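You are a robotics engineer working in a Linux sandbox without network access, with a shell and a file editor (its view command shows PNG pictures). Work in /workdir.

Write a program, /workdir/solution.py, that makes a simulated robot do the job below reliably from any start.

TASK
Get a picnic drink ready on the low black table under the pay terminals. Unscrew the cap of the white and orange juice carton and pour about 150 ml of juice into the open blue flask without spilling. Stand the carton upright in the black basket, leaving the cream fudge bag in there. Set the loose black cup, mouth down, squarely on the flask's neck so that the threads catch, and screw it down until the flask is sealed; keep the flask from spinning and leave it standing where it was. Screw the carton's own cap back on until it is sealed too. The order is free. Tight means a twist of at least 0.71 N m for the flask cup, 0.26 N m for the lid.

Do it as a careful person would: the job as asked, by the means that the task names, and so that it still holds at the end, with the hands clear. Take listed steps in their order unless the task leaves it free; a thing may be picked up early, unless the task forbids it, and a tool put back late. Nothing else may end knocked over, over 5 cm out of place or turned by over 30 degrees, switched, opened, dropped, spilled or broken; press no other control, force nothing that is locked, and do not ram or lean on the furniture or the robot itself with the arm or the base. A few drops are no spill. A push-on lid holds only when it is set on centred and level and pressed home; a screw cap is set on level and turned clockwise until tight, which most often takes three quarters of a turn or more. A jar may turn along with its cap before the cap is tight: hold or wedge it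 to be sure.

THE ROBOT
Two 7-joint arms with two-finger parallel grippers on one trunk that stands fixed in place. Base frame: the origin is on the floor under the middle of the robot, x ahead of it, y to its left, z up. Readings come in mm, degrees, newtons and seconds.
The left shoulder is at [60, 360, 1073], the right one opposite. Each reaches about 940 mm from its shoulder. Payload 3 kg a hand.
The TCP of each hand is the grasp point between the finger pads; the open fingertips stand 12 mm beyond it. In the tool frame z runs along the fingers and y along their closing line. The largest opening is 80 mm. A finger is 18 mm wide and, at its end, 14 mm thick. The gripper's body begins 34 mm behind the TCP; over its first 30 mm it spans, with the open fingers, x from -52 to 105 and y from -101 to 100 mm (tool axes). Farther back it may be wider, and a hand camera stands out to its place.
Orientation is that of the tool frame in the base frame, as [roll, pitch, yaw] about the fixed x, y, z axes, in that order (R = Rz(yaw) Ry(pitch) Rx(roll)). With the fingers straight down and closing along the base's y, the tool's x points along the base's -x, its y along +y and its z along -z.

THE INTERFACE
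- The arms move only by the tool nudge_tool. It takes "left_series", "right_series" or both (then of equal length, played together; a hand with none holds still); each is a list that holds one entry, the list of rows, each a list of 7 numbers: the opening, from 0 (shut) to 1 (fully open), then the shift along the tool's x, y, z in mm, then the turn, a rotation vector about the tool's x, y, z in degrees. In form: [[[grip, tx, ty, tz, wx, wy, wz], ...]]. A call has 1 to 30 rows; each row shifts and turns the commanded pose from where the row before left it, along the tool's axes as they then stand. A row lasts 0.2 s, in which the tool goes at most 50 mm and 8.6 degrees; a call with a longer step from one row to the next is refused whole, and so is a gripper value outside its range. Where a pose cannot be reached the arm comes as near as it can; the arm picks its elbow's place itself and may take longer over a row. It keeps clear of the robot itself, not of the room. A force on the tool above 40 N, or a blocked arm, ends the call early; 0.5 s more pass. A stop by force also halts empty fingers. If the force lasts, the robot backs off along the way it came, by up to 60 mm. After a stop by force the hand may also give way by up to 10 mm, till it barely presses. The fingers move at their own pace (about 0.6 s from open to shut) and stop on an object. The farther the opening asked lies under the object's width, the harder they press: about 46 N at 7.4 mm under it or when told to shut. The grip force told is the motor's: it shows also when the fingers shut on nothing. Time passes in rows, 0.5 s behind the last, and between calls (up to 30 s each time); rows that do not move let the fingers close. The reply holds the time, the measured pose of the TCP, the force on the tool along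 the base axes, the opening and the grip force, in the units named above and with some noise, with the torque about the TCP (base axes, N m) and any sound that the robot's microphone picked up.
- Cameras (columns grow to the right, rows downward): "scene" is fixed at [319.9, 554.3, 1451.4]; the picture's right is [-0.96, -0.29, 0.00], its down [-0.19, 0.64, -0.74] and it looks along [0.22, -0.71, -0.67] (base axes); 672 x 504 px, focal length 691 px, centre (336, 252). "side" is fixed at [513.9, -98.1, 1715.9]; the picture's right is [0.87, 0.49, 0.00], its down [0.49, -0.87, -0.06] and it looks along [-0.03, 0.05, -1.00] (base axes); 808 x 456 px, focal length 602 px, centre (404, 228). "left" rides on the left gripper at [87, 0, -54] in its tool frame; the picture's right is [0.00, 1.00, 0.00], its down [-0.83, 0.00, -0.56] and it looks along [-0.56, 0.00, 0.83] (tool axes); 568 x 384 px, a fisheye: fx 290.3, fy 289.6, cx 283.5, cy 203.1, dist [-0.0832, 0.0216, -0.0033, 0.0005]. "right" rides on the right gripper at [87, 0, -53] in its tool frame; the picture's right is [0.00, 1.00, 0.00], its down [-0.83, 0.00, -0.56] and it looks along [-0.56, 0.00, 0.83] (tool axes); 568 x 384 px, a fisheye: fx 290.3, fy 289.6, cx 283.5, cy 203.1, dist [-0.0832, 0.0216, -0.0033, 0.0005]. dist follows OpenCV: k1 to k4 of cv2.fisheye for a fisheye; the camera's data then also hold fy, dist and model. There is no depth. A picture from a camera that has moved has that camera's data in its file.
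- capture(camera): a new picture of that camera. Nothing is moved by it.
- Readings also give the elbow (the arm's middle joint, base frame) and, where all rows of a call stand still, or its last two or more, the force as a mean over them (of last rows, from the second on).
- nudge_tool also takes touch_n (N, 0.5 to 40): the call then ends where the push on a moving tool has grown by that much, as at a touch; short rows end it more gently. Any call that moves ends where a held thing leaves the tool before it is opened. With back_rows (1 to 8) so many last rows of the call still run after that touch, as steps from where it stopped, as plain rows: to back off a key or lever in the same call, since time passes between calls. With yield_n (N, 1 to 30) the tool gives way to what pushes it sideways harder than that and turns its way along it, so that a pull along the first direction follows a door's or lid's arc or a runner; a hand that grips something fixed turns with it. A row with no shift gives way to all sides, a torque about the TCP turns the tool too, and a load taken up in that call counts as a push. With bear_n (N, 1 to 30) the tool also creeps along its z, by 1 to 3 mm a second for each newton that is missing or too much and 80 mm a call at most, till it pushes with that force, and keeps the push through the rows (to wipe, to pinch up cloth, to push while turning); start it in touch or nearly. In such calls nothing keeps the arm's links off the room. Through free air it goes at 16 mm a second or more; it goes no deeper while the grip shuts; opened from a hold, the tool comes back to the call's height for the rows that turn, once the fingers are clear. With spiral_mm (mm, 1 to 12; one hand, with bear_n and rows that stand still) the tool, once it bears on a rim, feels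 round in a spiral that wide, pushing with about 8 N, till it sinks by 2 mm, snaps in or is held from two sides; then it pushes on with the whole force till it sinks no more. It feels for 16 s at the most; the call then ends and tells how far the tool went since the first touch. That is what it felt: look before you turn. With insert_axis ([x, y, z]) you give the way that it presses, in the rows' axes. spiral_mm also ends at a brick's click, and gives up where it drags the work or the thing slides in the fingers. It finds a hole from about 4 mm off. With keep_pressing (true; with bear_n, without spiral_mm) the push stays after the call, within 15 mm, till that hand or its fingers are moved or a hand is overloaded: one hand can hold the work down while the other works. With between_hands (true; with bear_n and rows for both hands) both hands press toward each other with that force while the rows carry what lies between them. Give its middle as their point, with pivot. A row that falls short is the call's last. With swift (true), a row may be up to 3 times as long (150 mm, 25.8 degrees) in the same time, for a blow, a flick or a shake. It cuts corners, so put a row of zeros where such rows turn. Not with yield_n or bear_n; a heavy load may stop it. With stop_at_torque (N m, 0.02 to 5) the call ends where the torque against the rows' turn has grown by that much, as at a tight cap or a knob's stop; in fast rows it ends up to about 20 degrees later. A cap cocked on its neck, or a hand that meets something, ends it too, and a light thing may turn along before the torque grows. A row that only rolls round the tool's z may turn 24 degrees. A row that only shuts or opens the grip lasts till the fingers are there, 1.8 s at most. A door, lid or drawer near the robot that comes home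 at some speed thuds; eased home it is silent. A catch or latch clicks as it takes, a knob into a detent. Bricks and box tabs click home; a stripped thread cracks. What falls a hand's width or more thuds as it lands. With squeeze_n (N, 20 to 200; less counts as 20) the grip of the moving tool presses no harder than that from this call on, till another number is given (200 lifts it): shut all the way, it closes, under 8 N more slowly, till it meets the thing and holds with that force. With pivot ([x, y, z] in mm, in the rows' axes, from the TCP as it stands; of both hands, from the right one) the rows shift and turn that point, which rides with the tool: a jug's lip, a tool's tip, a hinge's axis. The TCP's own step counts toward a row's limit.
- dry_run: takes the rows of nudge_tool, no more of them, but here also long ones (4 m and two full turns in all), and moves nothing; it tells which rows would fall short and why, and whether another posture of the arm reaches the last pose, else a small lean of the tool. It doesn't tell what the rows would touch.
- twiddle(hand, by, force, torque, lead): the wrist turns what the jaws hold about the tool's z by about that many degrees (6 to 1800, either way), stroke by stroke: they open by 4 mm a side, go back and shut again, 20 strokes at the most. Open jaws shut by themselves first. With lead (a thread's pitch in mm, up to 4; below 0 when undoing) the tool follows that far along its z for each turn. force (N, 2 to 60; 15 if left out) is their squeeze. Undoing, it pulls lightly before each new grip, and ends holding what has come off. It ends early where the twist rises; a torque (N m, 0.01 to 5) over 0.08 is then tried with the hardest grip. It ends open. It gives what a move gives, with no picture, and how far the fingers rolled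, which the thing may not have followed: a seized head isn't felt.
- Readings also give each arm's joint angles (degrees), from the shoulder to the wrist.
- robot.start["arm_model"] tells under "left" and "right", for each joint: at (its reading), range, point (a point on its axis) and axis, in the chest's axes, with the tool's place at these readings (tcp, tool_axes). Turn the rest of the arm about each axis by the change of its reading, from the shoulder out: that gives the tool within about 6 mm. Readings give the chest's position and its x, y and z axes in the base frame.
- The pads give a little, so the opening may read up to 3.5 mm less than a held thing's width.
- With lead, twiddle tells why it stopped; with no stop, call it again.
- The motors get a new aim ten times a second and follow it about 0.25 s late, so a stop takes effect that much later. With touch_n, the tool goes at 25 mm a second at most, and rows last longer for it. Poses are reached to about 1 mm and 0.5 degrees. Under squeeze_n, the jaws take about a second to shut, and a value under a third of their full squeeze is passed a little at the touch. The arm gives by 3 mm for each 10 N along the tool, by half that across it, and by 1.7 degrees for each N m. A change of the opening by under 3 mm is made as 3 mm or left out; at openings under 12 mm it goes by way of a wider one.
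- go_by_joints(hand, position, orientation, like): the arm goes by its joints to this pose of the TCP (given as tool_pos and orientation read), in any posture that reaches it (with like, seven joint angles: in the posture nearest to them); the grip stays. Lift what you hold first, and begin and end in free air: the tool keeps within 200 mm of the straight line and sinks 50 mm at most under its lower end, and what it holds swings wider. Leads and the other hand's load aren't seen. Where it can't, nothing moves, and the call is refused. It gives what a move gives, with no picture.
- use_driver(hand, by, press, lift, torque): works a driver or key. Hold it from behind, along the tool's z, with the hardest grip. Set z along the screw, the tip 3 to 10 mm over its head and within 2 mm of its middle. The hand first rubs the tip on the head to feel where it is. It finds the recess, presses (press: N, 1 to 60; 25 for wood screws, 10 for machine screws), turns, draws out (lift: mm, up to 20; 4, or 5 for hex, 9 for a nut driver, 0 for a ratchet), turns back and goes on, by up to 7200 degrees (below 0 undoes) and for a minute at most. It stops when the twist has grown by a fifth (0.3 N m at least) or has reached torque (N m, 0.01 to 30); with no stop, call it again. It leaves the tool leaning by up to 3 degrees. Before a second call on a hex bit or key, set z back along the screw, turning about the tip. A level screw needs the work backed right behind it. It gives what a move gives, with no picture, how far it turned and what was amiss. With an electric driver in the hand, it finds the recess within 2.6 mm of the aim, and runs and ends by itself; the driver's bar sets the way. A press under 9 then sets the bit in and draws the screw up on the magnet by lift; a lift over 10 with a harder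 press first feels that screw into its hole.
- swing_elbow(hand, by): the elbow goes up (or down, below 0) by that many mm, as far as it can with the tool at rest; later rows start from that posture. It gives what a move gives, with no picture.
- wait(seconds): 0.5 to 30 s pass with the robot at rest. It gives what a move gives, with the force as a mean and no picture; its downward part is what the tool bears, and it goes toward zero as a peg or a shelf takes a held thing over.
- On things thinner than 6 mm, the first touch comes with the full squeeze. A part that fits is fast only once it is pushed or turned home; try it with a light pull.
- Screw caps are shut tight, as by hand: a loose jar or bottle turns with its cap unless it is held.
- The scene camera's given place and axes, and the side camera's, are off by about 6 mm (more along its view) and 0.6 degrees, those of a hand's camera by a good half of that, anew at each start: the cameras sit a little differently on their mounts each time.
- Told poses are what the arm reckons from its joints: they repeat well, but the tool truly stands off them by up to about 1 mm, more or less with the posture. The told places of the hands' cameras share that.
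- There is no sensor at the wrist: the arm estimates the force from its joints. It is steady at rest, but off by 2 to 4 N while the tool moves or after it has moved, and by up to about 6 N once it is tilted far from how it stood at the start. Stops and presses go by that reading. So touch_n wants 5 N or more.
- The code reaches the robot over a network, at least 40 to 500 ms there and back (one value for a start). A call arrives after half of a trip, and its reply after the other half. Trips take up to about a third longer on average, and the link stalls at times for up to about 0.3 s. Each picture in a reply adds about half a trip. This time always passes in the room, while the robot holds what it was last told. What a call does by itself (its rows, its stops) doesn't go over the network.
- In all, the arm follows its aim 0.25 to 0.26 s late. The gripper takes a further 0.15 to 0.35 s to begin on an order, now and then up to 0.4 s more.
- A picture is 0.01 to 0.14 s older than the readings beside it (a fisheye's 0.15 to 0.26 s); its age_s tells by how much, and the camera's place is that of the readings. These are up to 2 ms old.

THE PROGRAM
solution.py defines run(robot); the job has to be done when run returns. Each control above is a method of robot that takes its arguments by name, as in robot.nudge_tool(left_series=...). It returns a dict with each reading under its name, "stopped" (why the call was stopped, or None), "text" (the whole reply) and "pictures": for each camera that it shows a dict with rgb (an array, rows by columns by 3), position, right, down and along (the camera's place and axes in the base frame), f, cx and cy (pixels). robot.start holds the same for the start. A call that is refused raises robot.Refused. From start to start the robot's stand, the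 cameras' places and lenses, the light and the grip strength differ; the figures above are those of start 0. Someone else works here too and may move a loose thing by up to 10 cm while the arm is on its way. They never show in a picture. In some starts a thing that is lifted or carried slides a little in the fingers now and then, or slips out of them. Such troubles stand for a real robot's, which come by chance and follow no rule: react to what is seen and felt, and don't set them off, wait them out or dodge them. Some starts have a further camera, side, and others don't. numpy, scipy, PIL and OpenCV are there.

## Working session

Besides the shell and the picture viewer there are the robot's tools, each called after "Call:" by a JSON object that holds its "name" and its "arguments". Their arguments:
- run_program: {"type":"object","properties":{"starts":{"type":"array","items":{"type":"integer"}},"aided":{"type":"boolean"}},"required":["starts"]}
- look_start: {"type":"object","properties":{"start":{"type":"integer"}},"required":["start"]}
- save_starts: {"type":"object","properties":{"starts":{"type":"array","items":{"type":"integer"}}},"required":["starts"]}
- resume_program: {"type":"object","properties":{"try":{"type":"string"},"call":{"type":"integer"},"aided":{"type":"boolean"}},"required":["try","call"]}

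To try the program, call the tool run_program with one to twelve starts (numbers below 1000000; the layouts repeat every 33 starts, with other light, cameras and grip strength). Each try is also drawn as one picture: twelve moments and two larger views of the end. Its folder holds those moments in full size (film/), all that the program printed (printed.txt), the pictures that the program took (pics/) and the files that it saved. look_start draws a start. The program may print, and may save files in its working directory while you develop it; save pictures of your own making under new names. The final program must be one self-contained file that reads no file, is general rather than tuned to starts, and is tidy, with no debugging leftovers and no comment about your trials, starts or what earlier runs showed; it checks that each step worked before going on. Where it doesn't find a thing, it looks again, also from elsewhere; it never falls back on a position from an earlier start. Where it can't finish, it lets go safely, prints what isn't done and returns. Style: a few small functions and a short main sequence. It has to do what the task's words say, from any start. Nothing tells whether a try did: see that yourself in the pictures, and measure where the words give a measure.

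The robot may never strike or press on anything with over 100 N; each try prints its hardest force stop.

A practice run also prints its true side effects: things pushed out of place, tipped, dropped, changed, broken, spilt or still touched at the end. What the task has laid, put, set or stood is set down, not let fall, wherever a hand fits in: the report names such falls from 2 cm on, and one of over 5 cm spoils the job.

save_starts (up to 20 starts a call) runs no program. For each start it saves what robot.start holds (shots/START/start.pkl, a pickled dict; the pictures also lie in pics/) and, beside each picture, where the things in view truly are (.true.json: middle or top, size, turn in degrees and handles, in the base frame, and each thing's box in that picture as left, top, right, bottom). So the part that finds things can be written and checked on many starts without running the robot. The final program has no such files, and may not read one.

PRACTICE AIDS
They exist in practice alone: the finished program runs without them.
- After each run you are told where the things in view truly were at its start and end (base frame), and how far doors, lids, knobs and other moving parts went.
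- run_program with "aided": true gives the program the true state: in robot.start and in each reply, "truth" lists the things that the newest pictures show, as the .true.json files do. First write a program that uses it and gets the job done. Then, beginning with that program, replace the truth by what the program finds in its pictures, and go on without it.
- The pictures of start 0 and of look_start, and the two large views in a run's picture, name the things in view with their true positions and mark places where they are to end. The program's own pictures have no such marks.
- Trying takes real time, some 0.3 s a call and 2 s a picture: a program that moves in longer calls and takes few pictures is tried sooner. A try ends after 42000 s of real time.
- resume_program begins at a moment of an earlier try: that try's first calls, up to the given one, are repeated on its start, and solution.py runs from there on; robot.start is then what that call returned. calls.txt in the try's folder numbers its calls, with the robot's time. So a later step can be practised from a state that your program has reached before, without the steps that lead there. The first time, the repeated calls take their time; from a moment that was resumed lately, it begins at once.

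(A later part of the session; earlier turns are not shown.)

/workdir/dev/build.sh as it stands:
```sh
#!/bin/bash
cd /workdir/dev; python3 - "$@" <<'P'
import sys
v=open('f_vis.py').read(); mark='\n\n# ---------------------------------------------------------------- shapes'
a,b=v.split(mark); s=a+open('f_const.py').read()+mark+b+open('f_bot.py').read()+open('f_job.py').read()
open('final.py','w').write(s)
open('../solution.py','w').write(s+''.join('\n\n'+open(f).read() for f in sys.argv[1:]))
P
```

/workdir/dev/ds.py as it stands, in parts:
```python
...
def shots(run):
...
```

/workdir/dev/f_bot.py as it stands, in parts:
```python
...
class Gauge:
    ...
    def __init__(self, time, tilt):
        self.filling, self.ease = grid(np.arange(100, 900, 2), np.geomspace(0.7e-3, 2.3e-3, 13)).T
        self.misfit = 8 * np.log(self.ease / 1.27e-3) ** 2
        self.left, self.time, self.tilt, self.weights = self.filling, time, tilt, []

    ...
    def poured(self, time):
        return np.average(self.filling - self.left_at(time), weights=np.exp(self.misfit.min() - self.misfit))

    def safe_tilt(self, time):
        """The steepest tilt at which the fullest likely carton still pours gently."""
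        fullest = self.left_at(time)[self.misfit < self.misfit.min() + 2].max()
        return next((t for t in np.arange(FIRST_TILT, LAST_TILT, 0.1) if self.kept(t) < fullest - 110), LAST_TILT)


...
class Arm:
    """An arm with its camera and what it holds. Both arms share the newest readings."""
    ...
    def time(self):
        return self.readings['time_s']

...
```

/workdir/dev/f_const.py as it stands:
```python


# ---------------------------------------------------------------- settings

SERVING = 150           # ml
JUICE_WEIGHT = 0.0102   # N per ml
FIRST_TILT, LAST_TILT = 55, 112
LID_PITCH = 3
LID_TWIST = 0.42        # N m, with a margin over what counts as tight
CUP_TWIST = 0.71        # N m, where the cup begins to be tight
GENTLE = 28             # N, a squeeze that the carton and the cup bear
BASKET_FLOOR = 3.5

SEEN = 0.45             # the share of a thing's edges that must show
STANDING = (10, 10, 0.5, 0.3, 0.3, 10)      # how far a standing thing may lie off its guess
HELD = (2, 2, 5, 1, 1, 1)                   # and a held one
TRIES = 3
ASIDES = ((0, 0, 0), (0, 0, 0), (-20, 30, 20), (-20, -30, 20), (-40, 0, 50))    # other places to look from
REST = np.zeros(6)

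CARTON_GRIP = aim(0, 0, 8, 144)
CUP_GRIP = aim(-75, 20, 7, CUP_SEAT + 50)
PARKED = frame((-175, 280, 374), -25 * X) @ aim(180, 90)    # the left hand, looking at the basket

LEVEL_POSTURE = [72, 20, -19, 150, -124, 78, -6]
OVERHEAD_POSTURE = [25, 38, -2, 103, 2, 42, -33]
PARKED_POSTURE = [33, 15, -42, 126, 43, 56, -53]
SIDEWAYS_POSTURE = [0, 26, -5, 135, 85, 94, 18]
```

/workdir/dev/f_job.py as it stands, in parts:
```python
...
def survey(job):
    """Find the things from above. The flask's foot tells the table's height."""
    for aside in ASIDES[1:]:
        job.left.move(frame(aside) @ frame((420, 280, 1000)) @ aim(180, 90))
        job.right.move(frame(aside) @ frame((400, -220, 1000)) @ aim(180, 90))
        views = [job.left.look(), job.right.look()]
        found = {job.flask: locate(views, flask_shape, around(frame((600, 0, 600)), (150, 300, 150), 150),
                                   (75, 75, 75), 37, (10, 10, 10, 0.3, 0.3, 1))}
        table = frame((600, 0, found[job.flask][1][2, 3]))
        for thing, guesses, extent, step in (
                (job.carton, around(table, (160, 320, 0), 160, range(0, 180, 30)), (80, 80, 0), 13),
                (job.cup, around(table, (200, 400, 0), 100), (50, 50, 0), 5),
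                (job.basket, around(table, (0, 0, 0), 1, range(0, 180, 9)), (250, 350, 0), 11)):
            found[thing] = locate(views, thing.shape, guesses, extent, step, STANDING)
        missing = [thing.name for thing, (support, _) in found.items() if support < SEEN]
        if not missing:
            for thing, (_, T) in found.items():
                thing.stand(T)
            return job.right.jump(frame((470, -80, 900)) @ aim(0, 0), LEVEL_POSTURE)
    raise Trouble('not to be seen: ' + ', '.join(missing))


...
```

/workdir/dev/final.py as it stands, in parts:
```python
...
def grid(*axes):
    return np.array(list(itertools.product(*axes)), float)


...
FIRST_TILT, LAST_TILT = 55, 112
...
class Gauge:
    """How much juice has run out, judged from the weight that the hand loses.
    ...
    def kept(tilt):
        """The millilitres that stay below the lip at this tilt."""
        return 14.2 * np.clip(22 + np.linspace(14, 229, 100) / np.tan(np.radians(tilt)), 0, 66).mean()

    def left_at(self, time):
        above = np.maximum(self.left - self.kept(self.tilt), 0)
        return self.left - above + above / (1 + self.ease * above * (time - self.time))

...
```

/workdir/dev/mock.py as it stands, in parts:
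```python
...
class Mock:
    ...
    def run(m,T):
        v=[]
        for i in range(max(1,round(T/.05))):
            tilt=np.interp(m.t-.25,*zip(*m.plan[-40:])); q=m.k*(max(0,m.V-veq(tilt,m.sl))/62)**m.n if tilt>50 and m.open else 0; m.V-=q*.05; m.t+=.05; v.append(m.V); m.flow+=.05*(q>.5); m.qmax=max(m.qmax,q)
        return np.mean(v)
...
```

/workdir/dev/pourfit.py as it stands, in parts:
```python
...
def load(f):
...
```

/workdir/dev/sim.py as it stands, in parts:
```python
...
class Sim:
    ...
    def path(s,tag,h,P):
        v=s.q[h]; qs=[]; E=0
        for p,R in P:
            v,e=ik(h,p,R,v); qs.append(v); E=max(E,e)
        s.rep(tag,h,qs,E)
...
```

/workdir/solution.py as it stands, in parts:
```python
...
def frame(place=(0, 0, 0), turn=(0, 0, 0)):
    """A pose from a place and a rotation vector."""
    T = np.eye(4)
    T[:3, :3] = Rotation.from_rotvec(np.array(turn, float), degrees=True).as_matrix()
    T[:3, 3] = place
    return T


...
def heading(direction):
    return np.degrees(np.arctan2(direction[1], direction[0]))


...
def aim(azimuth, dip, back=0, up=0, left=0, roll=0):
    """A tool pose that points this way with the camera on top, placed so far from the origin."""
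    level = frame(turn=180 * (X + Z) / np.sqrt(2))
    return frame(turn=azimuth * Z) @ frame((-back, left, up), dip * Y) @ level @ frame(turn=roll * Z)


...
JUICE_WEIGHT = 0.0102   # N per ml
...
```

```bash
cd /workdir/dev && cat > tune.py <<'E'
import sys,warnings; warnings.simplefilter('ignore')
import numpy as np, io, contextlib
import final as S, mock
from mock import *
def trial(prior,thr,ex,last=25,N=10):
    def init(self,time,tilt):
        self.filling, self.ease = grid(np.arange(100, 900, 2), np.geomspace(0.8e-3, 2.0e-3, 11)).T
        self.misfit = prior * np.log(self.ease / 1.27e-3) ** 2
        self.left, self.time, self.tilt, self.weights = self.filling, time, tilt, []
    def safe(self,time):
        fullest = self.left_at(time)[self.misfit < self.misfit.min() + thr].max()
        return next((t for t in np.arange(FIRST_TILT, LAST_TILT, 0.1) if self.kept(t) < fullest - ex), LAST_TILT)
    S.Gauge.__init__=init; S.Gauge.safe_tilt=safe
    for label,kr,n,sl in(('nominal',.12,2,1),('n1.5',.12,1.5,1),('n2.5',.12,2.5,1),('slope.85',.12,2,.85),('slope1.15',.12,2,1.15)):
        rng=np.random.default_rng(1); o=[]
        for i in range(N):
            m=Mock(rng.uniform(280,700),rng.uniform(.04,.5),4.9*np.exp(rng.normal(0,kr)),n,sl,rng)
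            with contextlib.redirect_stdout(io.StringIO()) as f: S.run(m)
            o.append((m.V0-m.V,m.flow,m.qmax))
        o=np.array(o); print(prior,thr,ex,label,'poured %.0f sd %.1f [%.0f %.0f]'%(o[:,0].mean(),o[:,0].std(),o[:,0].min(),o[:,0].max()),'flow %.1f max %.1f'%(o[:,1].mean(),o[:,1].max()),'qmax %.0f %.0f'%(o[:,2].mean(),o[:,2].max()),flush=True)
for a in ((8,2,110),(20,2,110),(20,2,120),(20,1.2,120),(20,2,130)): trial(*a)
E
./build.sh && time python3 tune.py; cat pourfit.py | head -80; sed -n 1,200p e9.py | grep -n "pour" 
```

```text
8 2 110 nominal poured 147 sd 3.4 [141 152] flow 27.3 max 31.3 qmax 11 13
8 2 110 n1.5 poured 143 sd 11.3 [122 164] flow 28.1 max 32.4 qmax 9 9
8 2 110 n2.5 poured 151 sd 7.7 [140 168] flow 26.5 max 31.3 qmax 14 18
8 2 110 slope.85 poured 138 sd 6.8 [129 153] flow 29.0 max 32.6 qmax 9 14
8 2 110 slope1.15 poured 164 sd 5.1 [157 176] flow 24.9 max 26.8 qmax 13 16
20 2 110 nominal poured 150 sd 4.8 [138 156] flow 24.4 max 30.7 qmax 12 13
20 2 110 n1.5 poured 148 sd 4.4 [143 159] flow 25.5 max 30.7 qmax 10 11
20 2 110 n2.5 poured 154 sd 7.4 [140 167] flow 24.2 max 30.9 qmax 15 17
20 2 110 slope.85 poured 140 sd 3.6 [133 146] flow 25.2 max 30.6 qmax 10 12
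20 2 110 slope1.15 poured 157 sd 10.5 [129 166] flow 23.3 max 27.2 qmax 14 15
20 2 120 nominal poured 147 sd 6.0 [132 156] flow 20.1 max 24.5 qmax 14 16
20 2 120 n1.5 poured 147 sd 8.0 [135 163] flow 21.0 max 23.8 qmax 12 13
20 2 120 n2.5 poured 155 sd 5.9 [143 165] flow 20.9 max 26.1 qmax 19 26
20 2 120 slope.85 poured 141 sd 6.3 [134 156] flow 24.4 max 29.5 qmax 12 14
20 2 120 slope1.15 poured 155 sd 6.9 [141 164] flow 20.8 max 27.1 qmax 17 20
20 1.2 120 nominal poured 149 sd 7.2 [139 159] flow 20.4 max 25.0 qmax 15 17
20 1.2 120 n1.5 poured 143 sd 5.1 [135 152] flow 19.5 max 24.1 qmax 12 13
20 1.2 120 n2.5 poured 157 sd 5.2 [146 164] flow 19.5 max 22.4 qmax 22 27
20 1.2 120 slope.85 poured 140 sd 8.3 [127 153] flow 22.0 max 29.6 qmax 13 16
20 1.2 120 slope1.15 poured 162 sd 4.4 [155 168] flow 19.3 max 23.3 qmax 18 21
20 2 130 nominal poured 153 sd 4.9 [143 160] flow 19.8 max 22.7 qmax 17 21
20 2 130 n1.5 poured 144 sd 4.3 [138 154] flow 19.8 max 23.3 qmax 13 14
20 2 130 n2.5 poured 156 sd 7.9 [142 171] flow 19.0 max 25.3 qmax 23 32
20 2 130 slope.85 poured 139 sd 7.0 [128 153] flow 19.3 max 21.6 qmax 14 16
20 2 130 slope1.15 poured 159 sd 8.7 [144 179] flow 17.3 max 21.5 qmax 20 25
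import numpy as np, sys, glob
from scipy.optimize import least_squares
def load(f):
    ev=[]; 
    for l in open(f):
        a=l.split()
        if not a: continue
        if a[0]=='N': ev.append(dict(tilt=float(a[1]),t=float(a[2]),f=float(a[5])/0.0102,m=[]))
        elif a[0]=='M': ev[-1]['m'].append((float(a[2]),float(a[5])/0.0102))
        elif a[0]=='BACK': back=(int(a[1]),float(a[2]))
    return ev,back
def veq(t):
    u=np.linspace(0,215,200); s,c=np.sin(np.radians(t)),np.cos(np.radians(t))
    return np.clip(22+(u+14)*c/s,0,66).mean()*215*66/1000
TT=np.arange(60,125,.25); VV=np.array([veq(t) for t in TT])
def sim(ev,back,V0,k,n,sc,lag):
    ev=[e for e in ev if e['tilt']>80]; plan=[(0,79)]
    for e in ev: plan+=[(e['t']-0.7+.25,plan[-1][1]),(e['t']-0.5+.25,e['tilt'])]
    trip=np.median([e['m'][1][0]-e['m'][0][0] for e in ev])-1.0
    tb=back[1]+trip+0.2*back[0]+.25; plan+=[(tb,plan[-1][1]),(tb+1.6,plan[-1][1]-32)]
    T=np.arange(ev[0]['t']-1,tb+2,0.05); eq=sc*np.interp(np.interp(T,*zip(*plan)),TT,VV); V=V0*sc; out=[]
    for q in eq:
        V-=0.05*k*(max(0,V-q)/62)**n; out.append(V0*sc-V)
    res=[]
    for e in ev:
        m=np.array(e['m']); r=m[:,1]-np.interp(m[:,0]-lag,T,out); res+=list(r-r.mean())
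    return np.array(res),out[-1]
if __name__=='__main__':
    fs=sorted(glob.glob('/workdir/runs/011_*/printed.txt'),key=lambda f:int(f.split('start')[1].split('/')[0])); D=[load(f) for f in fs]
    for lag in(0.25,0.5,0.75):
        def res(x): return np.concatenate([sim(*d,x[3+i],x[0],x[1],x[2],lag)[0] for i,d in enumerate(D)])
        r=least_squares(res,[5.5,1.9,1]+[300]*len(D),x_scale=[1,.1,.1]+[10]*len(D),loss='soft_l1',diff_step=1e-3); x=r.x
        print(lag,x[:3].round(2),'rms',res(x).std().round(2),'V0',(x[3:]*x[2]).round())
        print('   poured',[round(sim(*d,x[3+i],x[0],x[1],x[2],lag)[1]) for i,d in enumerate(D)])
    for i,d in enumerate(D): print(i+5,sim(*d,x[3+i],x[0],x[1],x[2],lag)[0].round().astype(int))
35:def pour(b):
50:    tilt, poured, rate, since, done = 67, 0, 0, 0, False
52:        tilt += float(np.clip((150 - poured) / 40, 0.7, 3)); b.move(Rr, *at(tilt), deg=4); print('N', round(tilt, 1), b.r['time_s'], *b.f(Rr))
53:        t = b.r['time_s'] - 0.25; poured += rate * (t - since); log = [meter()]; base = None
59:                if rate < 1.5 and poured < 10: poured = rate = 0; break
60:                base = poured + 1.1 * rate * (log[0][0] - 0.25 - t) - log[0][1]
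61:            poured = base + v1; left = 150 - poured; delay = left / max(rate, .1) - (cycle + 0.25); print('  poured', round(poured), 'rate', round(rate, 1))
65:    b.play(Rr, b.rows(Rr, [at(tilt)] * k + [at(tilt - 4 * i) for i in range(1, 9)])); see(b, Rr, 'poured'); see(b, L, 'poured'); b.tr('juice carton')
127:        uncap(b); pour(b); basket(b); place_cup(b); screw_cup(b)
real	1m13.016s
user	1m13.075s
sys	0m0.064s
```

```bash
cd /workdir/dev && python3 - <<'E'
s=open('f_bot.py').read()
s=s.replace("np.geomspace(0.7e-3, 2.3e-3, 13)","np.geomspace(0.8e-3, 2e-3, 11)").replace("self.misfit = 8 * np.log","self.misfit = 20 * np.log").replace("fullest - 110","fullest - 120")
open('f_bot.py','w').write(s)
s=open('f_job.py').read()
s=s.replace("frame((470, -80, 900)) @ aim(0, 0), LEVEL","frame((470, -80, 900)) @ aim(0, 2), LEVEL")
open('f_job.py','w').write(s)
E
cat > x_log.py <<'E'
# ---- development logging
import time as _time, pickle as _pickle, traceback as _tb, json as _json
_log = open('log.txt', 'w'); _t0 = _time.time(); _state = dict(n=0, truth={}, pic=0, shots=[], job=None)
def _p(*a):
    print(*[np.round(x, 1).tolist() if isinstance(x, np.ndarray) else round(float(x), 2) if isinstance(x, (float, np.floating)) else x for x in a], file=_log, flush=True)
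_call = Arm.call
def _logged_call(self, control, **k):
    _state['n'] += 1
    short = {a: (len(b[0]) if 'series' in a else np.round(b).tolist() if isinstance(b, list) else b) for a, b in k.items()}
    try:
        return _call(self, control, **k)
    except Exception as e:
        _p('   EXC', type(e).__name__, str(e)[:400]); raise
    finally:
        r = self.readings
        _p('#%d' % _state['n'], 't=%.1f' % r['time_s'], 'w=%.0f' % (_time.time() - _t0), self.side[0], control, short, '->', self['tool_pos'], 'tilt', self.tilt, 'gw', self['grip_width'], 'gf', self['grip_force'], 'F', self['contact_force'], 'Mz', float(r['left_moment'][2]), float(r['right_moment'][2]), 'STOP ' + r['stopped'] if r.get('stopped') else '')
        if control in ('twiddle',) or 'spiral_mm' in k or r.get('stopped'): _p('   TEXT', r['text'].split('time_s')[0][:500].replace('\n', ' | '), '...', r['text'][-300:].replace('\n', ' | '))
        if control == 'capture':
            pic = r['pictures'][self.side]; _state['shots'].append(dict(n=_state['n'], side=self.side, pic={a: b for a, b in pic.items() if a != 'rgb'}, mend=self.mend, pose=self.pose, truth=r.get('truth')))
            cv2.imwrite('c%03d_%s.png' % (_state['n'], self.side), pic['rgb'][..., ::-1]); _pickle.dump(_state['shots'], open('shots.pkl', 'wb'))
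            for t in r.get('truth') or []: _p('      T', _json.dumps({a: b for a, b in t.items() if a in ('name', 'middle', 'top', 'turn', 'position', 'turn_deg')}))
        if _time.time() - _t0 > 4 * 3600: raise SystemExit('wall clock')
Arm.call = _logged_call
_locate = locate
def locate(views, shape, guesses, extent, step, spread):
    s, T = _locate(views, shape, guesses, extent, step, spread)
    _p('   locate', getattr(shape, '__name__', ''), len(guesses), 'support', s, 'foot', T[:3, 3], 'yaw', heading(T[:3, 0]), 'z', (T[:3, 2] * 100), 'moved', norm(T[:3, 3] - guesses[len(guesses) // 2][:3, 3]))
    return s, T
_weigh = Gauge.weigh
def _logged_weigh(self, time, force):
    _weigh(self, time, force); w = np.exp(self.misfit.min() - self.misfit)
    _p('   WEIGH', time, self.tilt, force / JUICE_WEIGHT, 'poured', self.poured(time), 'V0', np.average(self.filling, weights=w), 'k', 1e3 * np.average(self.ease, weights=w))
Gauge.weigh = _logged_weigh
_tip = Gauge.tip
def _logged_tip(self, time, tilt):
    _tip(self, time, tilt); _p('   TIP', time, tilt)
Gauge.tip = _logged_tip
_meter = meter_out
def meter_out(job):
    v = _meter(job); _p('   POURED', v); print('poured %.0f' % v); return v
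_turn = turn_cup
def turn_cup(job):
    v = _turn(job); _p('   TURNED', v); print('turned %.0f' % v); return v
def _wrap(step):
    def f(job):
        _p('== STEP', step.__name__)
        try: step(job)
        except Exception: _p(_tb.format_exc()); raise
    return f
STEPS = tuple((_wrap(s), n) for s, n in STEPS)
E
echo "SERVING = 0" > x_dry.py
./build.sh && cat > /tmp/t.py <<'E'
import sys; sys.path.insert(0,'/workdir/dev')
import mock, final as S, numpy as np
m=mock.Mock(400,.2,4.9,2,1,np.random.default_rng(0)); S.run(m); print(m.V0-m.V,m.calls,m.t,m.turn)
E
python3 /tmp/t.py; ./build.sh x_log.py x_dry.py; python3 -c "import ast;ast.parse(open('/workdir/solution.py').read())"; python3 -c "
import json;print(json.load(open('/workdir/shots/17/pics/000_scene.true.json'))[:2])" 2>&1 | head -20; ls /workdir/shots/17 /workdir/shots/17/pics; ls /workdir/runs/011_start5 | head -30
```

```text
Done: the juice is in the flask, the carton is in the basket, and both are sealed.
151.5574465233342 201 271.6500000000275 363.4
Traceback (most recent call last):
  File "<string>", line 2, in <module>
    import json;print(json.load(open('/workdir/shots/17/pics/000_scene.true.json'))[:2])
                      ~~~~~~~~~~~~~~~~~~~~~~~~~~~~~~~~~~~~~~~~~~~~~~~~~~~~~~~~~~~~~^^^^
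KeyError: slice(None, 2, None)
/workdir/shots/17:
pics
start.pkl

/workdir/shots/17/pics:
000_left.json
000_left.png
000_left.true.json
000_right.json
000_right.png
000_right.true.json
000_scene.json
000_scene.png
000_scene.true.json
000_side.json
000_side.png
000_side.true.json
calls.txt
film
film.png
pics
printed.txt
shots.json
solution.py/workdir/dev/final.py:445: UserWarning: Gimbal lock detected. Setting third angle to zero since it is not possible to uniquely determine all angles.
  reply = getattr(self.robot, control)(**arguments)
```

```bash
cd /workdir && head -c 1500 shots/17/pics/000_scene.true.json; echo; grep -n "truth" dev/lib.py | head; python3 - <<'E'
import json
s=json.load(open('/workdir/runs/011_start5/shots.json'))
print(type(s)); x=s[0] if isinstance(s,list) else list(s.values())[0]
print(str(x)[:1500])
E
```

```text
{"time_s": 0.0, "things": [{"name": "juice carton", "centre": [570.0, 130.0, 672.0], "size": [69.0, 69.0, 233.0], "yaw": 180.0, "tilt": 0, "foot_top_z": [556.0, 789.0], "box": [255, 350, 321, 498]}, {"name": "vacuum flask", "centre": [619.0, -145.0, 682.0], "size": [76.0, 76.0, 253.0], "yaw": -180.0, "tilt": 0, "foot_top_z": [556.0, 809.0], "box": [310, 245, 351, 374]}, {"name": "black plastic basket", "top": [693.0, 56.0, 558.0], "size": [200.0, 90.0], "yaw": -101.0}, {"name": "left terminal finish key", "centre": [616.0, -211.0, 1010.0], "handles": [[613.0, -210.0, 1011.0]], "moves": "slides", "axis": [0.92, -0.3, -0.26], "now": -0.0, "shut_open": [0.0, 3.0], "box": [339, 126, 351, 139]}, {"name": "left terminal remove key", "centre": [625.0, -183.0, 1010.0], "handles": [[622.0, -182.0, 1011.0]], "moves": "slides", "axis": [0.92, -0.3, -0.26], "now": -0.0, "shut_open": [0.0, 3.0], "box": [328, 130, 341, 144]}, {"name": "left terminal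 cancel key", "centre": [634.0, -156.0, 1010.0], "handles": [[632.0, -155.0, 1011.0]], "moves": "slides", "axis": [0.92, -0.3, -0.26], "now": -0.0, "shut_open": [0.0, 3.0], "box": [316, 134, 329, 149]}, {"name": "right terminal cancel key", "centre": [531.0, -469.0, 1010.0], "handles": [[528.0, -468.0, 1011.0]], "moves": "slides", "axis": [0.92, -0.3, -0.26], "now": -0.0, "shut_open": [0.0, 3.0], "box": [427, 92, 436, 104]}, {"name": "right terminal remove key", "centre": [522.0, -497.0, 1010.0], "handles": [[519.0, -496.0, 1011.0]], "moves": "s
22:        s.truth = {}
26:        s.last_truth = r.get('truth', [])
27:        for t in r.get('truth', []) or []:
28:            if 'centre' in t or 'basket' not in t['name']: s.truth[t['name']] = t
72:        for n in names: print('   T', {k: v for k, v in s.truth.get(n, {}).items() if k not in ('box', 'size')})
87:def xy(b, n): return np.r_[b.truth[n]['centre'][:2], 0.]
89:    old = {k: v.get('centre') for k, v in b.truth.items()}
90:    p = b.pic(cam); SHOTS.append(dict(tag=tag, cam=cam, position=[float(v) for v in p['position']], truth=b.last_truth, r={k: np.asarray(v).tolist() for k, v in b.r.items() if k.startswith(('left_', 'right_', 'time'))}))
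92:    for k, v in b.truth.items():
<class 'list'>
{'tag': 'survey', 'cam': 'left', 'position': [332.7, 278.3, 1053.9], 'truth': [{'name': 'juice carton', 'centre': [570.0, 130.0, 672.0], 'size': [69.0, 69.0, 233.0], 'yaw': -180.0, 'tilt': 0, 'foot_top_z': [556.0, 789.0]}, {'name': 'vacuum flask', 'centre': [619.0, -145.0, 682.0], 'size': [76.0, 76.0, 253.0], 'yaw': -180.0, 'tilt': 0, 'foot_top_z': [556.0, 809.0]}, {'name': 'black plastic basket', 'top': [693.0, 56.0, 558.0], 'size': [200.0, 90.0], 'yaw': -101.0}, {'name': 'left terminal finish key', 'centre': [616.0, -211.0, 1010.0], 'handles': [[613.0, -210.0, 1011.0]], 'moves': 'slides', 'axis': [0.92, -0.3, -0.26], 'now': -0.0, 'shut_open': [0.0, 3.0]}, {'name': 'left terminal remove key', 'centre': [625.0, -183.0, 1010.0], 'handles': [[622.0, -182.0, 1011.0]], 'moves': 'slides', 'axis': [0.92, -0.3, -0.26], 'now': -0.0, 'shut_open': [0.0, 3.0]}, {'name': 'left terminal cancel key', 'centre': [634.0, -156.0, 1010.0], 'handles': [[632.0, -155.0, 1011.0]], 'moves': 'slides', 'axis': [0.92, -0.3, -0.26], 'now': -0.0, 'shut_open': [0.0, 3.0]}, {'name': 'right terminal cancel key', 'centre': [531.0, -469.0, 1010.0], 'handles': [[528.0, -468.0, 1011.0]], 'moves': 'slides', 'axis': [0.92, -0.3, -0.26], 'now': -0.0, 'shut_open': [0.0, 3.0]}, {'name': 'lid', 'centre': [570.0, 130.0, 787.0], 'size': [27.0, 27.0, 11.0], 'yaw': -180.0, 'tilt': 0, 'foot_top_z': [781.0, 792.0]}, {'name': 'right terminal remove key', 'centre': [522.0, -497.0, 1010.0], 'handles': [[519.0, -496.0, 1011.0]
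```

```bash
cd /workdir/dev && python3 - <<'E'
s=open('x_log.py').read()
s=s.replace("""            for t in r.get('truth') or []: _p('      T', _json.dumps({a: b for a, b in t.items() if a in ('name', 'middle', 'top', 'turn', 'position', 'turn_deg')}))""",
"""            _p('      T', '; '.join('%s %s yaw %s tilt %s z %s' % (t['name'], t.get('centre', t.get('top')), t.get('yaw'), t.get('tilt'), t.get('foot_top_z')) for t in r.get('truth') or [] if 'key' not in t['name'] and 'terminal' not in t['name']))""")
open('x_log.py','w').write(s)
E
./build.sh x_log.py x_dry.py; tail -5 ../solution.py
```

```text
    return f
STEPS = tuple((_wrap(s), n) for s, n in STEPS)


SERVING = 0
```

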